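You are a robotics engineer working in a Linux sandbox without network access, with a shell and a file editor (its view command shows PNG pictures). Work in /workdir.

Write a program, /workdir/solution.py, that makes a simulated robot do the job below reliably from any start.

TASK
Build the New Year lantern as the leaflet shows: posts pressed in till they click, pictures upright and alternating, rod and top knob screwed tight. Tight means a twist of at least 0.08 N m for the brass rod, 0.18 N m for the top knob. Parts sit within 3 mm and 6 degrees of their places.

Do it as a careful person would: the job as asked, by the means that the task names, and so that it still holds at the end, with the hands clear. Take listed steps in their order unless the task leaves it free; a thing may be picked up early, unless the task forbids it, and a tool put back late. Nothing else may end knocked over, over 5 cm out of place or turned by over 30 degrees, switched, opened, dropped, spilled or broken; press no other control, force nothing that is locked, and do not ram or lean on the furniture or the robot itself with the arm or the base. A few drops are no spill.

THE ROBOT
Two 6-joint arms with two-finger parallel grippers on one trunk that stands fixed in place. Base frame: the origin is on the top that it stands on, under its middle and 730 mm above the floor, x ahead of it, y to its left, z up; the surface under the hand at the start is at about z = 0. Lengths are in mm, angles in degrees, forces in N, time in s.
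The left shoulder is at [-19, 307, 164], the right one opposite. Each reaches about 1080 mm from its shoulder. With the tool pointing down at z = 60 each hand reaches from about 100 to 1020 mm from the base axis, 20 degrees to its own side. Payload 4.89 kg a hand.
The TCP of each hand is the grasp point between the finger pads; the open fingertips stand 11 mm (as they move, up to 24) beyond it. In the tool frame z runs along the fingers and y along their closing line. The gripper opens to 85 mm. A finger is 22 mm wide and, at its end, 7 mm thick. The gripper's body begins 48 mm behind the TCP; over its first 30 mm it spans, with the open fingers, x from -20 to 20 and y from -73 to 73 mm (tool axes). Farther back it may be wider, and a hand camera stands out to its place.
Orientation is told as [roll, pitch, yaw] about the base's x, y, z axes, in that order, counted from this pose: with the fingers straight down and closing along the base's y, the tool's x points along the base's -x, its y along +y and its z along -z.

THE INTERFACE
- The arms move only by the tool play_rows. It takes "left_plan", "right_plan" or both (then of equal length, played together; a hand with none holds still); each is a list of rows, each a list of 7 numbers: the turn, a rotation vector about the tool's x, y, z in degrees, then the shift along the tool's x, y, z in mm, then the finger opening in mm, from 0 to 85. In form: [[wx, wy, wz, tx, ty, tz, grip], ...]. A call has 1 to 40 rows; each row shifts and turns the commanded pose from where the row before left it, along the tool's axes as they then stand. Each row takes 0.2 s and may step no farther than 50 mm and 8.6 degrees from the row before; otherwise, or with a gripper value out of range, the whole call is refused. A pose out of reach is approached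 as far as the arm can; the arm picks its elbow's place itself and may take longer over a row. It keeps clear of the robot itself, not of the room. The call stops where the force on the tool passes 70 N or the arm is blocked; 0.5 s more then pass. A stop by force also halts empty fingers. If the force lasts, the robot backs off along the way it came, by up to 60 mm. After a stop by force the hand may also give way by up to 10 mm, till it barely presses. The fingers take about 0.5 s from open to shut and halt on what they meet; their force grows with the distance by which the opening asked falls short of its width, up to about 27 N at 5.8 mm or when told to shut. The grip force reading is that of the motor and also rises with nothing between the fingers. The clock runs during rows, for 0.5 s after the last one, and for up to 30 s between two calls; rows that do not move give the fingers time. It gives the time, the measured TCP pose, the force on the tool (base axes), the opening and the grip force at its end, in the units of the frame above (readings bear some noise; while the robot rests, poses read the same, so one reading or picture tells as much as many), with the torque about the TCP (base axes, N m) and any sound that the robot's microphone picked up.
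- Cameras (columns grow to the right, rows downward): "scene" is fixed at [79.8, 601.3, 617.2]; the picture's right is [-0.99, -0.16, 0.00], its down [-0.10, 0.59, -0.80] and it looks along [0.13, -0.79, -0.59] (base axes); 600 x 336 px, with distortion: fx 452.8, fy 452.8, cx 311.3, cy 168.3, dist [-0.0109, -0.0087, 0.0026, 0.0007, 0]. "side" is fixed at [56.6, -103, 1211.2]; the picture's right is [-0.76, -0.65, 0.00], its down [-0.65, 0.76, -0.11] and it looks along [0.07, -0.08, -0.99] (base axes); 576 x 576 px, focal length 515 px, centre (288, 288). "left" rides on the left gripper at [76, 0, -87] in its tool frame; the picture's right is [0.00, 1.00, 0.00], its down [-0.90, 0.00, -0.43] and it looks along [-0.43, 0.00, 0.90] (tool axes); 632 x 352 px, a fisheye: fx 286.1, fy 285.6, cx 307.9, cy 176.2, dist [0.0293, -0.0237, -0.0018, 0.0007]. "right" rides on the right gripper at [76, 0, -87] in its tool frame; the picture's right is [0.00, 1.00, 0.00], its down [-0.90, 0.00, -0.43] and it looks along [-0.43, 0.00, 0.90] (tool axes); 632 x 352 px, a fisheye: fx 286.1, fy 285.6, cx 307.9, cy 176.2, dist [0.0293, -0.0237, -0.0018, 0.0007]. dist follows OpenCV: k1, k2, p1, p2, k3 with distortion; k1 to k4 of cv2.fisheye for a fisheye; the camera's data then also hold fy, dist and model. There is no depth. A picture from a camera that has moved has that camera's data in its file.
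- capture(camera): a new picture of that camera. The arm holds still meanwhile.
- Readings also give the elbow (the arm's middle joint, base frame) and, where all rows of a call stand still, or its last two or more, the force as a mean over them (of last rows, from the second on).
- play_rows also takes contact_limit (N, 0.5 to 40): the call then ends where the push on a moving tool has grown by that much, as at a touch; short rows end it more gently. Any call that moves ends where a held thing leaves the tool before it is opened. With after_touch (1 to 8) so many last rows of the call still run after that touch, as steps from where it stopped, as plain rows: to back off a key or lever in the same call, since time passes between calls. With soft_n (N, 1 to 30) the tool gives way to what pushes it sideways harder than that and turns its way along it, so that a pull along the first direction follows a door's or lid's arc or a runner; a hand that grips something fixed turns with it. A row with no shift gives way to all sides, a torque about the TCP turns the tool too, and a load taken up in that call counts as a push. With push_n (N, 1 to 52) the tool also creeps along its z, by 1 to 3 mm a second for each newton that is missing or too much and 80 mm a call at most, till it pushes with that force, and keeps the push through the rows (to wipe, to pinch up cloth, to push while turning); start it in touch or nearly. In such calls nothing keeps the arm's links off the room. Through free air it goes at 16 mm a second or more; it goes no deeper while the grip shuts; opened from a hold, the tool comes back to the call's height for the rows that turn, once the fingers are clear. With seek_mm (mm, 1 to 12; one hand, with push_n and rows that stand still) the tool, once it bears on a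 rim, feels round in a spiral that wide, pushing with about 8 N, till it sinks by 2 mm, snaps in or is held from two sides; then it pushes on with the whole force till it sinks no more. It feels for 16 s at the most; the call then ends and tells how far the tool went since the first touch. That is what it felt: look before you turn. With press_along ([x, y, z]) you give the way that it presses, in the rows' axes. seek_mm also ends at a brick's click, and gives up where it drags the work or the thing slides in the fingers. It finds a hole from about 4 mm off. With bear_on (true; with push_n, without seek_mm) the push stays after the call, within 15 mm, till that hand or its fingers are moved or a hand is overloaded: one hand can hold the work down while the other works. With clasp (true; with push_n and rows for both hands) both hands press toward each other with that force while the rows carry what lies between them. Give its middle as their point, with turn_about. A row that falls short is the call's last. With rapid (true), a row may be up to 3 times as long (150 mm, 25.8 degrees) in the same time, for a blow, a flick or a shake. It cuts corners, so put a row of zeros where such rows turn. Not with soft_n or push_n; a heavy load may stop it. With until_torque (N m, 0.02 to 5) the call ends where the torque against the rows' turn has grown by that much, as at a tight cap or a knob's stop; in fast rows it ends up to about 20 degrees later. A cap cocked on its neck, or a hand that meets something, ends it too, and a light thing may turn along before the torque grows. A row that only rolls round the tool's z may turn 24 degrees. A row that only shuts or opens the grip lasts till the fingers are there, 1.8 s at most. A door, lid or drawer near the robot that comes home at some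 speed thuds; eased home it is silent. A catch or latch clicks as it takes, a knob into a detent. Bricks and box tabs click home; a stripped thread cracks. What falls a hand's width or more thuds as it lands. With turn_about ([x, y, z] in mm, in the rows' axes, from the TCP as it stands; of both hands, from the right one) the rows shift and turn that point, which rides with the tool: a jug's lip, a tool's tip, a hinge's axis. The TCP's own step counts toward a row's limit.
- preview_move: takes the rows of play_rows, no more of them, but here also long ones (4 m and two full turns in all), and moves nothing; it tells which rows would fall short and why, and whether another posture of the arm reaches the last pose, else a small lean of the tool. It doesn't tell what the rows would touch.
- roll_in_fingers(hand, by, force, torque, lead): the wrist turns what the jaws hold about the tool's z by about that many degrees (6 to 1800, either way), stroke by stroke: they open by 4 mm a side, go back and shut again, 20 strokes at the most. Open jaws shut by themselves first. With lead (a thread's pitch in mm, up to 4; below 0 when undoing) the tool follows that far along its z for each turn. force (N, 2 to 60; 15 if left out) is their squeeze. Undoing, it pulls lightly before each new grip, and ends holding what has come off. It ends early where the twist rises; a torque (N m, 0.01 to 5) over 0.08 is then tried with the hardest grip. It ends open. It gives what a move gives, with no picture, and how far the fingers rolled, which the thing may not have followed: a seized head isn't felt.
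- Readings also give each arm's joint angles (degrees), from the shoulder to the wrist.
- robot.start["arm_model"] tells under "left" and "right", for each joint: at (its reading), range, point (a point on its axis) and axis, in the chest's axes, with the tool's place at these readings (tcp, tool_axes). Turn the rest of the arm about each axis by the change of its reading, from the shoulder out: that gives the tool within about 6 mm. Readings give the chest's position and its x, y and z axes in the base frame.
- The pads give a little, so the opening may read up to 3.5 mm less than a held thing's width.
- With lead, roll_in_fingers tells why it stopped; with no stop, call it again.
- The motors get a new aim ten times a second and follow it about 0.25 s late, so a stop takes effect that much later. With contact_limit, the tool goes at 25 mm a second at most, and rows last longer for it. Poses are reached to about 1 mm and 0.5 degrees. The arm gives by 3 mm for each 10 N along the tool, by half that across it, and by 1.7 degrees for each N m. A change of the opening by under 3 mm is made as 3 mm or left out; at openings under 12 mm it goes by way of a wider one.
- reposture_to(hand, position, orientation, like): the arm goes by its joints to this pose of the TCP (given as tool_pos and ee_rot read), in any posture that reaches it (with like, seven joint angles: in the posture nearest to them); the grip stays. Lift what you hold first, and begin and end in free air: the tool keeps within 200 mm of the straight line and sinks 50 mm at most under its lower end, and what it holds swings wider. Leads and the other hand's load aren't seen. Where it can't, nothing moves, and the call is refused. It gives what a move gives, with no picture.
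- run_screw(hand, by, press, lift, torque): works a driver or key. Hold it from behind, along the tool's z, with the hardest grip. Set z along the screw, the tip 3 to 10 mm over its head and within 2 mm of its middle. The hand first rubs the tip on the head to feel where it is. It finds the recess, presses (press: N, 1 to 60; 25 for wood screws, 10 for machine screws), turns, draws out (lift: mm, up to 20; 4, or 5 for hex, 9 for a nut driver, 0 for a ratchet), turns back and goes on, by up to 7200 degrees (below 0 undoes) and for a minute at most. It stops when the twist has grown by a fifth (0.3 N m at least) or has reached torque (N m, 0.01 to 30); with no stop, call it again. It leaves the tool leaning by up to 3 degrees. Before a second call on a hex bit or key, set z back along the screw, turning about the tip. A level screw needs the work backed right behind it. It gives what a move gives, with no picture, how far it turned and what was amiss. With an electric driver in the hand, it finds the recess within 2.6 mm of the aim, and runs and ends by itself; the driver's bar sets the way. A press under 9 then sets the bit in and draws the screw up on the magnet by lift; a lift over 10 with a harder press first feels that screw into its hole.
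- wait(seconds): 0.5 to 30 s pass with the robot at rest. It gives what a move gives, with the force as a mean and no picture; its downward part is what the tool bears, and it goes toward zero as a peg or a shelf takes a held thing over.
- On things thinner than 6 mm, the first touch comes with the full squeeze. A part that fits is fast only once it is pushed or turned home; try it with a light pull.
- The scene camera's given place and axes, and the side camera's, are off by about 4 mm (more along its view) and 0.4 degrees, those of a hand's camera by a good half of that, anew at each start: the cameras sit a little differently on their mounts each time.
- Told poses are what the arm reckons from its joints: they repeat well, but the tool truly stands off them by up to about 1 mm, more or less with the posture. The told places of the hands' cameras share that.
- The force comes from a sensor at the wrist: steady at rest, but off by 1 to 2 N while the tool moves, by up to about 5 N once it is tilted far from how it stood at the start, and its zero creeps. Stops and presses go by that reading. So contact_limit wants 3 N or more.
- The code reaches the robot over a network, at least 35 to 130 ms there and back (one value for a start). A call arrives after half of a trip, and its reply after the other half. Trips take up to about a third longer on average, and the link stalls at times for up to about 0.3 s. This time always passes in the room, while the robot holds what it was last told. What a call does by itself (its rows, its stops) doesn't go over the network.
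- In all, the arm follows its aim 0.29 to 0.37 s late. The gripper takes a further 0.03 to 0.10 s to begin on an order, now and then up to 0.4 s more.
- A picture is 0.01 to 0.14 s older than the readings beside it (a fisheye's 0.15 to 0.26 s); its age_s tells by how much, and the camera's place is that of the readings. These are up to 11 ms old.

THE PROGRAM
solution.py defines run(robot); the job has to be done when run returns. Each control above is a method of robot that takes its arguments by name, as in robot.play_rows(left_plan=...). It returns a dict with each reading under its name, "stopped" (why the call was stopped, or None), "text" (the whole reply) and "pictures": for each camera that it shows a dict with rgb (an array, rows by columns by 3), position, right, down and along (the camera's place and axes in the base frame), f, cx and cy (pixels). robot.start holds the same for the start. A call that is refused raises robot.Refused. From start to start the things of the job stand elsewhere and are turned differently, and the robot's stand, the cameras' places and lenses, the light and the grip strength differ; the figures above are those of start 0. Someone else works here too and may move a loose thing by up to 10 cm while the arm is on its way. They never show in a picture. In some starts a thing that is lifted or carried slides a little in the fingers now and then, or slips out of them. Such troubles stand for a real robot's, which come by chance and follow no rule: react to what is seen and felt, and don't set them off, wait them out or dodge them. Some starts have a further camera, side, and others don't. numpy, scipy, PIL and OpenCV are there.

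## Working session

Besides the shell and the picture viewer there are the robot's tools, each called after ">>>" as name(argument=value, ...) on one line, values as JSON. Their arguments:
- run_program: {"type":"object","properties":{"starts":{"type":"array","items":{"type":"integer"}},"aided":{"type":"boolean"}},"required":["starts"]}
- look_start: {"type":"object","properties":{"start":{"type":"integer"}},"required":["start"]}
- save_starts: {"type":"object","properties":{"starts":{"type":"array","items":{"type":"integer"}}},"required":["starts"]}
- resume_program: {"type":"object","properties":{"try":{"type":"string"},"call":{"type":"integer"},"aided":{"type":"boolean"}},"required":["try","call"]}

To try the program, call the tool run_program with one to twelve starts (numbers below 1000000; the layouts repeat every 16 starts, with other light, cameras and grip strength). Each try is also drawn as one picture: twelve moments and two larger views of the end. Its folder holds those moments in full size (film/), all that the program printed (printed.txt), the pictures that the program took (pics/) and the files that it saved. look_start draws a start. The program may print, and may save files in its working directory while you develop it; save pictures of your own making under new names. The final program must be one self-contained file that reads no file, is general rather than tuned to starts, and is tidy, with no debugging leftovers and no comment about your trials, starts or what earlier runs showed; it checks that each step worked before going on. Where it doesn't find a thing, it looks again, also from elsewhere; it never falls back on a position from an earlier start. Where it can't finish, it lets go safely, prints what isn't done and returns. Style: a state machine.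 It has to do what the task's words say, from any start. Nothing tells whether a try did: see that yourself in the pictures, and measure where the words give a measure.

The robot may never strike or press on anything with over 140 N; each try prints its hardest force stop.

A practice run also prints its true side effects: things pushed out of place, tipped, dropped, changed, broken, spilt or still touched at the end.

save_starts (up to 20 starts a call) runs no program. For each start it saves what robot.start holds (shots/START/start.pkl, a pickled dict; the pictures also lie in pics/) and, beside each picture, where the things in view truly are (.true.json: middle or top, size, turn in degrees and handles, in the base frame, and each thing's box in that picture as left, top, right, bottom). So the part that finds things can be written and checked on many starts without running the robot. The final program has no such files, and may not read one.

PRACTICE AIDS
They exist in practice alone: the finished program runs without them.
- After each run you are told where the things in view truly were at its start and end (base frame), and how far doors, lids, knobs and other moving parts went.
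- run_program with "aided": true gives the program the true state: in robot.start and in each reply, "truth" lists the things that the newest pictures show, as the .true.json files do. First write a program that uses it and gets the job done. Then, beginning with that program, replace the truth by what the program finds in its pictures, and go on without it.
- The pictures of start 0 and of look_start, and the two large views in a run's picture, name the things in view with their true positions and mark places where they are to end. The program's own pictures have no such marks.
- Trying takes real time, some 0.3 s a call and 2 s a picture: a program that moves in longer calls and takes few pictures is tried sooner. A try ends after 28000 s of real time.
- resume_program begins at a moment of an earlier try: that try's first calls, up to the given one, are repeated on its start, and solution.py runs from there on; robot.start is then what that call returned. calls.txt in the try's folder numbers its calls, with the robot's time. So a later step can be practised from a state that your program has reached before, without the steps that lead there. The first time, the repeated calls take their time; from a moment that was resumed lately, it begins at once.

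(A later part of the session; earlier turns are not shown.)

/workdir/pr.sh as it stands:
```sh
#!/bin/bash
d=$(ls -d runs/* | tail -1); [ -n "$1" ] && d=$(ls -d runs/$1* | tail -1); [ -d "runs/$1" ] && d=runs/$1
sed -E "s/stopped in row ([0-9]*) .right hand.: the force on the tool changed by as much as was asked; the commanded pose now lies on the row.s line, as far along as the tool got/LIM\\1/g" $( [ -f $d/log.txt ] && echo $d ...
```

```bash
cd /workdir; ./pr.sh 040_start120 220 | head -330
```

```text
[0 0s] wake cpu 0
[8 8s] survey cpu 0
[26 54s]   stock roof 382,-658 0.69; crown 390,-22 0.77; base 374,-366 0.77; rack 110,-186 0.39; stand 206,-602 0.43; shade 334,-206 0.59; light 42,-754 0.77; jade  394,-838 0.71; top k 66,-670 0.71
[26 54s] clear_rack cpu 32
[28 75s]   see rack ok q 0.74 tone None moved [3.4 2.7 0. ] -0.4 
[28 75s]   see bamboo pane ok q 0.98 tone 0.88 moved [-0.1 -0.2  0. ] 0.0 err [ 2.   0.5 -0. ] yaw 1 tilt 0.3/0
[31 83s]   grasp bamboo pane gap 4.0 F [-1.  -0.3  1.6] off [ 0.1 -0.1  0.3]
[35 95s]   see rack ok q 0.46 tone None moved [ 0.9 -0.7  0. ] 1.5 
[35 95s] clear_rack cpu 34
[35 95s] calibrate cpu 34
[49 131s]   see base ok q 0.89 tone 0.83 moved [1.6 2.  3.6] -0.4 err [ 2.4 -1.1  3.1] yaw 0 tilt 0.0/0
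[49 131s]   calibrate q 0.82 mount [ 2.4 -2.   3.5] [-3. -0.  0.] err [-0.1 -0.1 -0.5] yaw 0 tilt 0.0/0
[49 131s] place_base cpu 36
[49 131s]   site [ 408. -324.    0.] 1.16
[49 131s] fetch cpu 70
[49 131s]   move base [ 371.9 -363.1    0. ] z [  0.   0. -10.] to [ 408. -324.    0.] z [  0.   0. -10.] merit 1.30 w 8
[51 164s]   see base ok q 0.92 tone 0.91 moved [-0.  -0.2  0. ] -0.0 err [-0.1 -0.3 -0.5] yaw 0 tilt 0.0/0
[54 171s]   grasp base gap 7.7 F [-0.1  0.5  0.8] off [0.1 0.1 0.2]
[55 172s] bring cpu 70
[56 174s] fit cpu 70
[58 179s]   stop: stopped in row 19 (right hand): LIM F [ 0.1  0.  -2. ] p [ 408.  -324.1   52.7]
[58 179s]   lower [-0.2 -0.1 -0.2] F [ 0.1  0.  -2. ]
[60 182s] check cpu 70
[61 182s]   see base ok q 0.95 tone 0.91 moved [ 0.1 -0.4  0. ] 0.4 err [ 0.1 -0.4 -0.5] yaw 1 tilt 0.0/0
[61 182s] measure_site cpu 70
[76 214s]   see base ok q 0.93 tone 0.93 moved [ 0.2 -0.1 -0.1] -0.0 err [ 0.3 -0.4 -0.6] yaw 1 tilt 0.0/0
[76 214s]   calibrate q 0.89 mount [ 2.6 -2.1  3.4] [-2. -1. -4.] err [ 0.1 -0.4 -0.5] yaw 1 tilt 0.0/0
[76 214s] next_step cpu 72
[76 214s] fetch cpu 73
[76 214s]   move rod [ 193.6 -661.7    5. ] z [  0.   0. -10.] to [ 408.1 -324.4   34. ] z [  0.   0. -10.] merit 1.30 w 14
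[78 222s]   see stand ok q 0.53 tone None moved [-2.1  4.9  0. ] -0.4 
[78 222s]   see rod ok q 0.65 tone 0.84 moved [0. 0. 0.] 0.0 err [-0.9 -0.7  0.5] yaw 0 tilt 0.0/0
[81 228s]   grasp rod gap 14.1 F [-0.1  0.3  0.7] off [-0.  -0.1 -0.1]
[82 230s] bring cpu 73
[84 237s]   see rod ok q 0.77 tone 0.8 moved [ 0.5  0.1 -0. ] -0.0 err [0.2 0.1 0.2] yaw 0 tilt 0.2/0
[84 237s]   see base ok q 0.88 tone 0.91 moved [ 0.2 -0.4  0. ] 0.0 err [ 0.3 -0.8 -0.5] yaw 1 tilt 0.0/0
[84 237s] gauge cpu 73
[86 243s]   stop: stopped in row 14 (right hand): LIM F [ 0.1 -0.3  1.1] p [ 408.6 -303.4  169.6]
[86 243s]   lower [ 0.7 -0.2  1. ] F [ 0.1 -0.3  1.1]
[88 245s]   see rod ok q 0.78 tone 0.8 moved [-0.  -0.3 -0. ] 0.0 err [-1.1 -0.3 -0.5] yaw 0 tilt 0.6/0
[90 249s]   stop: stopped in row 7 (right hand): LIM F [-1.7  0.6 -0.1] p [ 407.7 -324.5  177.4]
[90 249s]   lower [-1.1  0.8 -0.6] F [-1.7  0.6 -0.1]
[90 249s] tighten cpu 74
[91 310s]   screw None [ 405.4 -325.1  173.9] {'right_torque': [0.03, -0.04, 0.02], 'right_finger_gap': 22.0, 'fingers rolled': 1060.0}
[92 379s]   screw None [ 404.7 -324.4  169.9] {'right_torque': [0.02, -0.03, 0.02], 'right_finger_gap': 22.0, 'fingers rolled': 1080.0}
[93 398s]   screw the twist at the wrist rose to the torque asked for [ 404.8 -324.1  169.5] {'right_torque': [0.06, 0.02, 0.02], 'right_finger_gap': 22.0, 'fingers rolled': 8.0}
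[95 401s] check cpu 74
[96 401s]   see base ok q 0.85 tone None moved [-4.5  0.2  0. ] -1.1 err [-0.2 -0.6 -0.5] yaw 1 tilt 0.0/0
[96 401s]   see rod ok q 0.85 tone 0.66 moved [ 0.   0.  -1.3] -0.0 err [-0.1 -0.3 -2.1] yaw 0 tilt 0.1/0
[96 401s]   check rod True -1.3
[96 401s] next_step cpu 74
[96 401s] fetch cpu 74
[96 401s]   move light ring [  42. -754.    0.] z [-8.  2. -5.] to [ 403.8 -324.6   25.7] z [-2.  8. -5.] merit 1.27 w 58
[98 409s]   see light ring ok q 0.88 tone 0.87 moved [ 3.3 10.8  0. ] 0.0 err [0.3 0.8 0. ] yaw 0 tilt 0.0/0
[101 416s]   grasp light ring gap 56.8 F [-0.1 -1.1 -0.4] off [ 0.3 -0.8  0.2]
[102 417s] bring cpu 75
[104 425s]   see light ring ok q 0.76 tone 0.76 moved [ 0.2  0.3 -0. ] -0.0 err [ 0.1 -0.3 -0.6] yaw 0 tilt 0.2/0
[104 425s]   see base ok q 0.75 tone None moved [ 2.3 -1.5  0. ] -0.3 err [ 2.1 -2.1 -0.5] yaw 1 tilt 0.0/0
[104 425s] fit cpu 75
[110 443s]   stop: stopped in row 19 (right hand): LIM F [ 1.5 -1.3 -1.8] p [ 405.5 -333.5   46.7]
[110 443s]   lower [-0.3  0.3 -0.2] F [ 1.5 -1.3 -1.8]
[112 447s] check cpu 75
[113 447s]   see base ok q 0.73 tone None moved [0.4 0.4 0. ] -0.2 err [ 0.2 -0.1 -0.5] yaw 1 tilt 0.0/0
[113 447s]   see light ring ok q 0.86 tone 0.78 moved [ 0.  -0.7  1.1] 0.0 err [ 1.2 -0.9  0.8] yaw 0 tilt 0.4/0
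[113 447s]   check light ring True 1.1
[113 447s] next_step cpu 75
[113 447s] fetch cpu 76
[113 447s]   move shade tube [ 334. -206.    0.] z [-4. -7. -5.] to [ 404.2 -324.1   35.7] z [-2.  8. -5.] merit 1.28 w 55
[116 459s]   see shade tube ok q 0.82 tone 0.93 moved [0.2 2.1 0. ] 0.0 err [-0.8  0.1  0. ] yaw 0 tilt 0.0/0
[119 466s]   grasp shade tube gap 54.3 F [-0.2  0.4  2.4] off [-0.5 -0.3  0.3]
[120 467s] bring cpu 77
[122 475s]   see shade tube ok q 0.76 tone 0.77 moved [ 0.5  0.2 -0. ] 0.0 err [-0.4  0.3 -0.6] yaw 0 tilt 0.6/1
[122 475s]   see base ok q 0.76 tone None moved [ 1.2 -0.7  0. ] 0.4 err [ 1.3 -0.9 -0.5] yaw 1 tilt 0.0/0
[122 475s] fit cpu 77
[127 490s]   stop: stopped in row 8 (right hand): LIM F [ 1.3 -0.8 -1.9] p [ 403.7 -326.2   88.1]
[127 490s]   lower [-0.5 -0.5  0.2] F [ 1.3 -0.8 -1.9]
[129 494s] check cpu 77
[130 494s]   see base ok q 0.78 tone None moved [-0.  -0.3  0. ] -0.2 err [ 0.1 -0.5 -0.5] yaw 1 tilt 0.0/0
[130 494s]   see shade tube ok q 0.74 tone 0.75 moved [ 0.4 -0.3 -0.6] 0.0 err [ 0.3  0.4 -0.9] yaw 0 tilt 0.4/0
[130 494s]   check shade tube True -0.6
[130 494s] next_step cpu 77
[130 494s] fetch cpu 82
[130 494s]   move post [ 219.3 -619.2   10. ] z [  0.   0. -10.] to [ 437.6 -385.9   17.7] z [  0.   0. -10.] merit 1.25 w 14
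[133 510s]   see stand ok q 0.61 tone None moved [ 1.4 -0.2  0. ] 0.8 
[133 510s]   see post ok q 0.74 tone 0.64 moved [0. 0. 0.] 0.0 err [43.1 -8.2 -0.5] yaw 0 tilt 0.0/0
[136 516s]   grasp post gap 14.1 F [0.1 0.  0.3] off [ 0.1 -0.2  0.1]
[137 517s] bring cpu 83
[140 530s]   see post ok q 0.59 tone 0.92 moved [ 0.8  0.8 -0. ] -0.0 err [245.2 147.2  38.9] yaw 0 tilt 0.1/0
[140 530s]   see base ok q 0.73 tone None moved [-1.5 -0.5  0. ] 0.4 err [-1.4 -0.9 -0.5] yaw 1 tilt 0.0/0
[140 530s] fit cpu 83
[143 537s]   lower [ 0.1  0.  -1.4] F [0.2 1.3 2.9]
[144 538s]    heard: snap
[144 538s]   lower [ 0.8  0.5 -2.5] F [ 1.3  3.4 12.6]
[146 542s] check cpu 83
[147 542s]   see base ok q 0.75 tone None moved [ 0.4 -0.1  0. ] -0.3 err [-1.  -1.  -0.5] yaw 1 tilt 0.0/0
[147 542s] next_step cpu 83
[147 542s] fetch cpu 87
[147 542s]   move post [ 227.7 -579.7   10. ] z [  0.   0. -10.] to [ 439.4 -265.2   17.7] z [  0.   0. -10.] merit 1.25 w 14
[149 554s]   see stand ok q 0.64 tone None moved [ 0.8 -0.   0. ] 0.2 
[149 554s]   see post ok q 0.77 tone 0.69 moved [0. 0. 0.] 0.0 err [42.5 -7.6 -0.5] yaw 0 tilt 0.0/0
[152 560s]   grasp post gap 14.1 F [-0.3 -0.2  0.9] off [-0.1  0.1  0.4]
[153 562s] bring cpu 87
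[157 579s]   see post ok q 0.77 tone 0.9 moved [ 0.2 -0.4 -0. ] -0.0 err [246.7 266.4  40.1] yaw 0 tilt 0.4/0
[157 579s]   see base ok q 0.72 tone None moved [1.5 0.  0. ] -0.1 err [ 0.5 -1.  -0.5] yaw 1 tilt 0.0/0
[157 579s] fit cpu 88
[159 585s]   lower [ 0.1 -0.2 -1.5] F [ 0.2 -0.4  3.5]
[160 586s]   stop: stopped in row 5 (right hand): LIM F [0.1 0.6 0.9] p [ 441.5 -265.3  109. ]
[160 586s]    heard: snap
[160 586s]   lower [ 0.3  0.  -2.5] F [0.1 0.6 0.9]
[162 590s] check cpu 88
[163 590s]   see base ok q 0.73 tone None moved [-0.3  0.1  0. ] 0.1 err [ 0.3 -0.9 -0.5] yaw 1 tilt 0.0/0
[163 590s] next_step cpu 88
[163 590s] fetch cpu 92
[163 590s]   move post [ 180.5 -612.3   10. ] z [  0.   0. -10.] to [ 370.6 -263.6   17.7] z [  0.   0. -10.] merit 1.29 w 14
[165 601s]   see stand ok q 0.57 tone None moved [-1.1  0.1  0. ] -1.9 
[165 601s]   see post ok q 0.51 tone 0.83 moved [0. 0. 0.] 0.0 err [ 0.9 -0.3 -0.5] yaw 0 tilt 0.0/0
[168 607s]   grasp post gap 14.1 F [0.2 0.  0.6] off [-0.2 -0.1 -0. ]
[169 609s] bring cpu 92
[172 624s]   see post ok q 0.84 tone 0.89 moved [ 0.3  0.5 -0. ] -0.0 err [0.3 0.1 0.4] yaw 0 tilt 0.2/0
[172 624s]   see base ok q 0.81 tone None moved [0.1 0.6 0. ] 0.4 err [ 0.4 -0.4 -0.5] yaw 1 tilt 0.0/0
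[172 624s] fit cpu 92
[174 629s]   lower [ 0.   0.4 -1.3] F [-0.7  0.2  3.5]
[175 631s]   stop: stopped in row 5 (right hand): LIM F [1.8 1.8 0.2] p [ 370.4 -262.8  108. ]
[175 631s]    heard: snap
[175 631s]   lower [ 0.7  1.1 -2.7] F [1.8 1.8 0.2]
[177 634s] check cpu 92
[178 634s]   see base ok q 0.74 tone None moved [-0.2  0.2  0. ] -0.1 err [ 1.2 -0.2 -0.5] yaw 1 tilt 0.0/0
[178 634s] next_step cpu 92
[178 634s] fetch cpu 95
[178 634s]   move post [ 235.8 -541.1   10. ] z [ -2.   2. -10.] to [ 368.2 -384.2   17.7] z [  2.  -1. -10.] merit 1.25 w 14
[181 648s]   see stand ok q 0.61 tone None moved [ 1.5 -0.3  0. ] 1.7 
[181 648s]   see post ok q 0.79 tone 0.87 moved [0. 0. 0.] 0.0 err [42.6 -8.4 -0.5] yaw 0 tilt 0.0/0
[184 654s]   grasp post gap 14.1 F [ 0.7 -0.4  0.4] off [-0.2 -0.1  0.1]
[185 656s] bring cpu 95
[188 668s]   see post ok q 0.77 tone 0.75 moved [0.  0.4 0. ] -0.0 err [  -1.  -121.2   35.5] yaw 0 tilt 0.1/0
[188 668s]   see base ok q 0.74 tone None moved [-1.5 -0.9  0. ] -0.2 err [-0.3 -1.1 -0.5] yaw 1 tilt 0.0/0
[188 668s] fit cpu 95
[192 676s]   stop: stopped in row 15 (right hand): LIM F [0.8 1.  1.4] p [ 364.9 -384.4  113.2]
[192 676s]   lower [0.6 0.6 0.2] F [0.8 1.  1.4]
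[193 678s]   stop: stopped in row 6 (right hand): LIM F [3.1 0.6 0.7] p [ 364.2 -384.7  113.2]
[193 678s]   lower [-0.1  0.3  0.2] F [3.1 0.6 0.7]
[195 681s] press cpu 95
[198 688s]   stop: stopped in row 10 (right hand): LIM F [-0.5 -0.2  1.2] p [ 367.1 -385.5  157.6]
[198 688s]   lower [ 0.7 -0.6 -2. ] F [-0.5 -0.2  1.2]
[199 690s]    heard: snap
[200 692s] check cpu 95
[201 692s]   see base ok q 0.74 tone None moved [-0.1  1.   0. ] 0.6 err [-0.4 -0.  -0.5] yaw 1 tilt 0.0/0
[201 692s] next_step cpu 95
[201 692s] fetch cpu 97
[201 692s]   move post [ 187.6 -572.9   10. ] z [  0.   0. -10.] to [ 332.6 -323.3   17.7] z [  0.   0. -10.] merit 1.28 w 14
[203 696s]   see stand ok q 0.60 tone None moved [-1.8  0.6  0. ] -0.8 
[203 696s]   see post ok q 0.52 tone 0.8 moved [0. 0. 0.] 0.0 err [ 0.1  0.  -0.5] yaw 0 tilt 0.0/0
[206 703s]   grasp post gap 14.1 F [ 0.5 -0.1  0.3] off [-0.3 -0.1  0.1]
[207 705s] bring cpu 97
[210 718s]   see post ok q 0.74 tone 0.83 moved [-0.2 -0.1  0. ] 0.0 err [ 1.1 -0.7 -0.2] yaw 0 tilt 0.3/0
[210 718s]   see base ok q 0.78 tone None moved [1.1 0.4 0. ] -0.3 err [ 0.6  0.3 -0.5] yaw 1 tilt 0.0/0
[210 718s] fit cpu 98
[214 726s]   lower [ 0.4  0.2 -1.5] F [ 0.  -0.4  2.9]
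[215 728s]   stop: stopped in row 5 (right hand): LIM F [-1.1  0.3 -0.6] p [ 333.7 -322.4  108.4]
[215 728s]    heard: snap
[215 728s]   lower [ 0.6  0.1 -2.6] F [-1.1  0.3 -0.6]
[217 731s] check cpu 98
[218 731s]   see base ok q 0.74 tone None moved [-0.2 -0.4  0. ] -0.3 err [ 0.4 -0.1 -0.5] yaw 1 tilt 0.0/0
[218 731s] next_step cpu 98
[218 731s] fetch cpu 99
[218 731s]   move post [ 193.4 -532.6   10. ] z [ -1.   2. -10.] to [ 473.4 -325.5   17.7] z [  2.  -1. -10.] merit 1.22 w 14
[220 741s]   see stand ok q 0.60 tone None moved [0.3 0.2 0. ] 0.6 
[220 741s]   see post ok q 0.64 tone 0.88 moved [0. 0. 0.] 0.0 err [-0.   0.5 -0.5] yaw 0 tilt 0.0/0
[223 747s]   grasp post gap 14.1 F [ 0.1 -0.5 -0.4] off [-0.4  0.2  0. ]
[224 749s] bring cpu 99
[227 763s]   see post ok q 0.74 tone 0.82 moved [ 0.6 -0.5 -0.1] -0.0 err [ 1.  -0.1  0.3] yaw 0 tilt 0.3/0
[227 763s]   see base ok q 0.67 tone None moved [-0.  -1.6  0. ] 0.2 err [ 0.4 -1.7 -0.5] yaw 1 tilt 0.0/0
[227 763s] fit cpu 99
[229 769s]   lower [ 0.4 -0.4 -1.3] F [-0.9  0.5  4. ]
[230 770s]   stop: stopped in row 5 (right hand): LIM F [3.4 1.5 1.2] p [ 472.  -326.1  110.7]
[230 770s]    heard: snap
[230 770s]   lower [ 0.8  0.  -2.4] F [3.4 1.5 1.2]
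[232 774s] check cpu 99
[233 774s]   see base ok q 0.66 tone None moved [-0.  -0.1  0. ] -0.0 err [ 0.4 -1.8 -0.5] yaw 1 tilt 0.0/0
[233 774s] next_step cpu 99
[233 774s] fetch cpu 100
[233 774s]   move crown [388.  -24.6   0. ] z [ 7. -1. -7.] to [ 403.4 -325.8  116. ] z [-3.  6. -7.] merit 1.16 w 34.6
[235 784s]   see crown ok q 0.80 tone 0.9 moved [3.3 0.4 0. ] 1.1 err [ 0.3 -0.2  0. ] yaw 0 tilt 0.0/0
[238 791s]   grasp crown gap 34.8 F [0.8 0.4 0.1] off [-0.3 -0.1  0.5]
[239 792s] bring cpu 101
[243 811s]   see crown ok q 0.75 tone 0.83 moved [ 0.2  1.  -0. ] -0.1 err [-0.4  1.2 -0.4] yaw 1 tilt 0.0/0
[243 811s]   see base ok q 0.73 tone None moved [-0.2  2.2  0. ] -0.6 err [ 0.2  0.4 -0.5] yaw 0 tilt 0.0/0
[243 811s] fit cpu 101
[245 818s]   stop: stopped in row 21 (right hand): LIM F [ 0.5 -2.  -0.8] p [ 354.3 -361.3  143.2]
[245 818s]   lower [ 0.   0.5 -0.2] F [ 0.5 -2.  -0.8]
[247 821s] check cpu 101
[248 821s]   see base ok q 0.80 tone None moved [-0.3 -0.4  0. ] 0.3 err [-0.1  0.  -0.5] yaw 1 tilt 0.0/0
[248 821s]   see crown ok q 0.85 tone 0.9 moved [-0.   0.2 -0.3] 0.0 err [-0.2  0.2 -0.3] yaw 1 tilt 0.1/0
[248 821s]   check crown True -0.3
[248 821s] next_step cpu 101
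[248 821s] fetch cpu 102
[248 821s]   move blossom pane [  93.7 -157.3    6. ] z [-0. -3. -9.] to [ 401.6 -384.6   22.4] z [-3.  0. -9.] merit 1.27 w 4
[250 828s]   see rack ok q 0.59 tone None moved [-0.7 -2.6  0. ] -0.3 
[250 828s]   see blossom pane ok q 0.71 tone 0.77 moved [ 0.  -0.1  0. ] 0.3 err [ 0.2  0.1 -0. ] yaw -1 tilt 0.1/0
[253 836s]   grasp blossom pane gap 4.0 F [ 0.3 -0.5  1. ] off [-0.4 -0.1  0.1]
[254 838s] bring cpu 102
[257 848s]   see blossom pane ok q 0.96 tone 0.97 moved [-0.6 -0.1 -0. ] 0.0 err [-0.3 -0.4  7.1] yaw -0 tilt 0.3/1
[257 848s]   see base ok q 0.75 tone None moved [-0.  -0.7  0. ] -0.4 err [-0.1 -0.7 -0.5] yaw 0 tilt 0.0/0
[257 848s] fit cpu 102
[261 860s]   lower [-0.3  0.4  0.1] F [ 0.1 -0.6 -0.1]
[263 864s] check cpu 102
[264 864s]   see base ok q 0.77 tone None moved [-0.4  0.1  0. ] 0.0 err [-0.6 -0.6 -0.5] yaw 0 tilt 0.0/0
[264 864s]   see blossom pane ok q 1.00 tone 0.96 moved [-0.1 -0.   1.1] 0.0 err [-0.5 -0.2  0.8] yaw 0 tilt 0.2/0
[264 864s]   check blossom pane True 1.1
[264 864s] next_step cpu 102
[264 864s] fetch cpu 103
[264 864s]   move blossom pane [  57.1 -158.     6. ] z [ 0.  3. -9.] to [ 350.8 -292.9   22.4] z [-2. -3. -9.] merit 1.25 w 4
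[266 869s]   see rack ok q 0.56 tone None moved [0.2 1.5 0. ] -0.0 
[266 869s]   see blossom pane ok q 0.79 tone 0.74 moved [ 0.2 -0.1  0. ] 0.3 err [ 0.4  0.5 -0. ] yaw 0 tilt 0.0/0
[269 878s]   grasp blossom pane gap 4.0 F [ 0.8 -0.6 -1. ] off [ 0.1 -0.2  0.5]
[270 880s] bring cpu 103
[273 889s]   see blossom pane ok q 0.97 tone 0.96 moved [ 0.7  0.8 -0. ] -0.0 err [0.6 0.1 0.4] yaw 0 tilt 0.3/0
[273 889s]   see base ok q 0.79 tone None moved [1.6 0.6 0. ] 0.0 err [ 1.  -0.  -0.5] yaw 0 tilt 0.0/0
[273 889s] fit cpu 103
[276 900s]   lower [-0.5  0.   0.4] F [ 0.2 -1.1  0.6]
[278 903s] check cpu 103
[279 903s]   see base ok q 0.79 tone None moved [-0.6  0.1  0. ] 0.3 err [ 0.4  0.  -0.5] yaw 1 tilt 0.0/0
[279 903s]   see blossom pane ok q 1.00 tone 0.96 moved [ 0.1 -0.   0.9] -0.0 err [-0.2 -0.6  0.6] yaw 1 tilt 0.1/0
[279 903s]   check blossom pane True 0.9
[279 903s] next_step cpu 103
[279 903s] unblock cpu 103
[281 906s]   see rack ok q 0.58 tone None moved [-1.4 -1.5  0. ] 0.3 
[281 906s]   see bamboo pane ok q 0.98 tone 0.64 moved [-0.  1.  0.] 0.0 err [-0.9 -0.5 -0. ] yaw 1 tilt 0.2/0
[284 915s]   grasp bamboo pane gap 4.0 F [-0.4 -0.3  0.9] off [0.5 0.2 0.2]
[288 920s]   see rack ok q 0.59 tone None moved [-1.4  0.   0. ] -0.4 
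[288 920s] next_step cpu 104
[288 920s] fetch cpu 104
[288 920s]   move blossom pane [  49.4 -157.4    6. ] z [-0. -3. -9.] to [ 456.5 -294.9   22.4] z [-2.  3. -9.] merit 0.94 w 4
[290 922s]   see rack ok q 0.64 tone None moved [-0.7  0.3  0. ] 0.0 
[290 922s]   see blossom pane ok q 0.85 tone 0.83 moved [-0.1  0.4  0. ] 0.4 err [-0.3 -0.8 -0. ] yaw -0 tilt 0.1/0
[293 931s]   grasp blossom pane gap 4.0 F [0.4 0.2 0.9] off [ 0.   0.1 -0.1]
[294 933s] bring cpu 104
[297 942s]   see blossom pane ok q 0.96 tone 0.98 moved [ 0.5 -1.1 -0. ] 0.0 err [-0.1 -0.1 -0.4] yaw -0 tilt 0.2/0
[297 942s]   see base ok q 0.83 tone None moved [ 0.6 -1.3  0. ] 0.1 err [ 1.  -1.3 -0.5] yaw 1 tilt 0.0/0
[297 942s] gauge cpu 105
[299 946s]   stop: stopped in row 10 (right hand): LIM F [ 0.3 -1.1 -0.2] p [ 467.6 -293.7  258. ]
[299 946s]   lower [0.3 0.6 0.1] F [ 0.3 -1.1 -0.2]
[301 948s]   see blossom pane ok q 1.00 tone 0.99 moved [-0.2  0.   0. ] -0.1 err [-0.6 -0.7 -0.1] yaw -0 tilt 0.1/0
[303 958s]   lower [-0.  -0.   0.4] F [-0.5 -1.4 -0.6]
[305 961s] check cpu 105
[306 961s]   see base ok q 0.82 tone None moved [-0.2  0.1  0. ] -0.1 err [ 0.7 -1.2 -0.5] yaw 1 tilt 0.0/0
[306 961s]   see blossom pane ok q 0.98 tone 0.92 moved [0.1 0.  0.2] -0.0 err [ 0.1 -0.  -0.1] yaw -0 tilt 0.1/0
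[306 961s]   check blossom pane True 0.2
[306 961s] next_step cpu 105
[306 961s] fetch cpu 105
[306 961s]   move bamboo pane [ 228.6 -166.3    6. ] z [-0. -3. -9.] to [ 405.  -264.6   22.4] z [-3.  0. -9.] merit 1.28 w 4
[308 967s]   see rack ok q 0.57 tone None moved [ 0.6 -2.1  0. ] 0.1 
[308 967s]   see bamboo pane ok q 0.93 tone 0.57 moved [-0.1 -0.2  0. ] 0.1 err [ 0.1 -1.5 -0. ] yaw 0 tilt 0.1/0
[311 976s]   grasp bamboo pane gap 4.0 F [0. 0. 1.] off [0.1 0.3 0.4]
[312 978s] bring cpu 105
[315 985s]   see bamboo pane ok q 0.81 tone 0.48 moved [0.6 0.2 0. ] 0.1 err [-0.4 -0.1  0.2] yaw 0 tilt 0.4/0
[315 985s]   see base ok q 0.77 tone None moved [0.4 0.5 0. ] 0.2 err [ 1.1 -0.7 -0.5] yaw 1 tilt 0.0/0
[315 985s] fit cpu 106
[317 995s]   lower [0.5 0.5 0.7] F [-0.5 -0.5  0. ]
[319 998s] check cpu 106
[320 998s]   see base ok q 0.72 tone None moved [0.3 0.5 0. ] -0.4 err [ 1.4 -0.3 -0.5] yaw 1 tilt 0.0/0
[320 998s]   see bamboo pane ok q 0.98 tone 1.0 moved [-0.   0.   2.5] 0.0 err [-0.2  0.4  2.2] yaw 1 tilt 0.1/0
[320 998s]   check bamboo pane True 2.5
[320 998s] next_step cpu 106
[320 998s] fetch cpu 106
[320 998s]   move bamboo pane [ 193.2 -166.5    6. ] z [ 0.  3. -9.] to [ 351.3 -353.3   22.4] z [-2.  3. -9.] merit 1.26 w 4
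[322 1003s]   see rack ok q 0.59 tone None moved [0.6 2.4 0. ] 1.1 
[322 1003s]   see bamboo pane ok q 0.63 tone 0.54 moved [-0.1  6.4  0. ] -0.0 err [ 2.2  5.5 -0. ] yaw 1 tilt 0.6/3
[325 1011s]   grasp bamboo pane gap 4.0 F [-0.1 -0.7 -0.5] off [0.2 0.2 0.1]
[326 1013s] bring cpu 107
[329 1020s]   see bamboo pane ok q 0.78 tone 0.18 moved [-0.9  1.7 -0. ] 0.2 err [-3.3  5.9  0.4] yaw 1 tilt 0.5/0
[329 1020s]   see base ok q 0.75 tone None moved [-1.   0.1  0. ] 0.1 err [ 0.5 -0.2 -0.5] yaw 1 tilt 0.0/0
[329 1020s] fit cpu 107
[331 1023s]   stop: stopped in row 6 (right hand): LIM F [-0.1  1.4  0.4] p [ 351.6 -357.   260. ]
[331 1023s]   lower [ -0.7   0.8 105.1] F [-0.1  1.4  0.4]
[332 1025s] gauge cpu 107
[334 1029s]   stop: stopped in row 11 (right hand): LIM F [ 0.6 -0.8  0. ] p [ 343.6 -363.1  258.7]
[334 1029s]   lower [ 0.1 -0.5  0.2] F [ 0.6 -0.8  0. ]
[336 1031s]   see bamboo pane NO q 0.40 tone 0.17 moved [ 0.1 -0.1  0. ] 0.1 err [-3.   6.4 -0.2] yaw 1 tilt 0.3/0
[338 1035s]   stop: stopped in row 6 (right hand): LIM F [-0.6  1.3 -0.2] p [ 351.7 -356.9  260. ]
[338 1035s]   lower [ -0.6   0.9 104.9] F [-0.6  1.3 -0.2]
[340 1038s]   stop: stopped in row 3 (right hand): LIM F [-0.8  2.1 -0.7] p [ 353.9 -359.1  263.9]
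[340 1038s]   lower [  0.8  -0.4 108.8] F [-0.8  2.1 -0.7]
[342 1040s]   stop: stopped in row 3 (right hand): LIM F [0.1 0.  0.4] p [ 352.8 -357.5  264.1]
[342 1040s]   lower [ -0.    0.1 109. ] F [0.1 0.  0.4]
[344 1043s]   stop: stopped in row 6 (right hand): LIM F [-0.3  0.4 -0.5] p [ 351.5 -356.5  258.5]
[344 1043s]   lower [ -0.6   0.2 103.4] F [-0.3  0.4 -0.5]
[346 1047s]   stop: stopped in row 7 (right hand): LIM F [ 0.3  0.1 -0.1] p [ 351.5 -356.9  258.8]
[346 1047s]   lower [ -0.    0.1 103.7] F [ 0.3  0.1 -0.1]
[348 1050s]   stop: stopped in row 7 (right hand): LIM F [-0.7  0.8  0.1] p [ 351.7 -356.9  258.8]
[348 1050s]   lower [ -0.    1.2 103.7] F [-0.7  0.8  0.1]
[350 1053s]   stop: stopped in row 6 (right hand): LIM F [-0.2  0.6  0.3] p [ 352.9 -359.1  259.3]
[350 1053s]   lower [  0.4  -0.2 104.2] F [-0.2  0.6  0.3]
[352 1056s]   stop: stopped in row 6 (right hand): LIM F [ 0.1  0.6 -0.5] p [ 353.7 -358.9  259.4]
[352 1056s]   lower [ -0.1  -0.3 104.3] F [ 0.1  0.6 -0.5]
[354 1063s]   stop: stopped in row 25 (right hand): LIM F [-0.4 -0.3 -1.6] p [ 352.3 -356.7  189.4]
[354 1063s]   lower [-0.4 -0.4 34.3] F [-0.4 -0.3 -1.6]
[356 1067s]   stop: stopped in row 12 (right hand): LIM F [-3.5 -1.5 -1.8] p [ 353.  -357.4  177.1]
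[356 1067s]   lower [-0.5 -0.2 22. ] F [-3.5 -1.5 -1.8]
[358 1070s]   stop: stopped in row 4 (right hand): LIM F [-3.8 -1.  -1.5] p [ 353.6 -357.7  179.1]
[358 1070s]   lower [-0.7  0.3 24. ] F [-3.8 -1.  -1.5]
[360 1072s]   stop: stopped in row 4 (right hand): LIM F [-4.  -1.1 -0.5] p [ 354.2 -357.   179. ]
[360 1072s]   lower [ 0.2 -0.1 23.9] F [-4.  -1.1 -0.5]
[362 1075s]   stop: stopped in row 5 (right hand): LIM F [-1.2 -0.3 -1.9] p [ 353.7 -356.8  177.5]
[362 1075s]   lower [ 0.5 -0.7 22.4] F [-1.2 -0.3 -1.9]
[364 1079s]   stop: stopped in row 8 (right hand): LIM F [ 0.  -0.5 -1. ] p [ 353.3 -356.1  173.7]
[364 1079s]   lower [ 0.6  0.2 18.6] F [ 0.  -0.5 -1. ]
[366 1082s]   stop: stopped in row 8 (right hand): LIM F [-1.1 -0.1 -1.5] p [ 353.1 -356.8  170.4]
[366 1082s]   lower [-0.4  0.4 15.3] F [-1.1 -0.1 -1.5]
[368 1085s]   stop: stopped in row 5 (right hand): LIM F [-3.1 -0.5 -2.1] p [ 354.  -358.   171.6]
[368 1085s]   lower [-0.3  0.  16.5] F [-3.1 -0.5 -2.1]
[370 1089s]   stop: stopped in row 11 (right hand): LIM F [-3.  -0.8 -1.8] p [ 353.7 -357.2  163.9]
[370 1089s]   lower [-0.3 -0.3  8.8] F [-3.  -0.8 -1.8]
[372 1091s]   stop: stopped in row 3 (right hand): LIM F [-5.2 -1.8  0. ] p [ 355.  -357.5  165.8]
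[372 1091s]   lower [ 0.2  0.3 10.7] F [-5.2 -1.8  0. ]
[374 1095s]   stop: stopped in row 7 (right hand): LIM F [-4.1 -0.4 -1.6] p [ 354.3 -356.6  160.6]
[374 1095s]   lower [-0.3  0.1  5.5] F [-4.1 -0.4 -1.6]
[376 1098s]   stop: stopped in row 5 (right hand): LIM F [-3.6 -1.  -2.1] p [ 355.2 -357.3  161.7]
[376 1098s]   lower [-0.1  0.2  6.6] F [-3.6 -1.  -2.1]
[378 1100s]   stop: stopped in row 5 (right hand): LIM F [-3.  -1.3 -2.3] p [ 355.4 -356.7  160.5]
[378 1100s]   lower [ 0.3 -0.2  5.4] F [-3.  -1.3 -2.3]
[380 1104s]   stop: stopped in row 8 (right hand): LIM F [-0.7 -0.8 -2.2] p [ 354.8 -356.2  157.4]
[380 1104s]   lower [ 0.5 -0.6  2.3] F [-0.7 -0.8 -2.2]
[382 1107s] check cpu 107
[383 1107s]   see base ok q 0.72 tone None moved [ 3.8 -1.6  0. ] 1.4 err [ 0.2  0.2 -0.5] yaw 0 tilt 0.0/0
[383 1107s]   see bamboo pane ok q 0.92 tone 0.94 moved [ 0.3 -0.1 12.5] -0.0 err [ 0.7 -0.8  2.2] yaw 1 tilt 0.8/2
[383 1107s]   check bamboo pane True 12.5
[389 1117s]   see bamboo pane ok q 0.91 tone 0.75 moved [ 0.2 -0.1 11. ] -0.0 err [ 0.7 -1.1  0.7] yaw 1 tilt 1.0/2
[389 1117s]   check bamboo pane True 11.0
[389 1117s] Trouble: the bamboo pane does not seem to sit in its place
```

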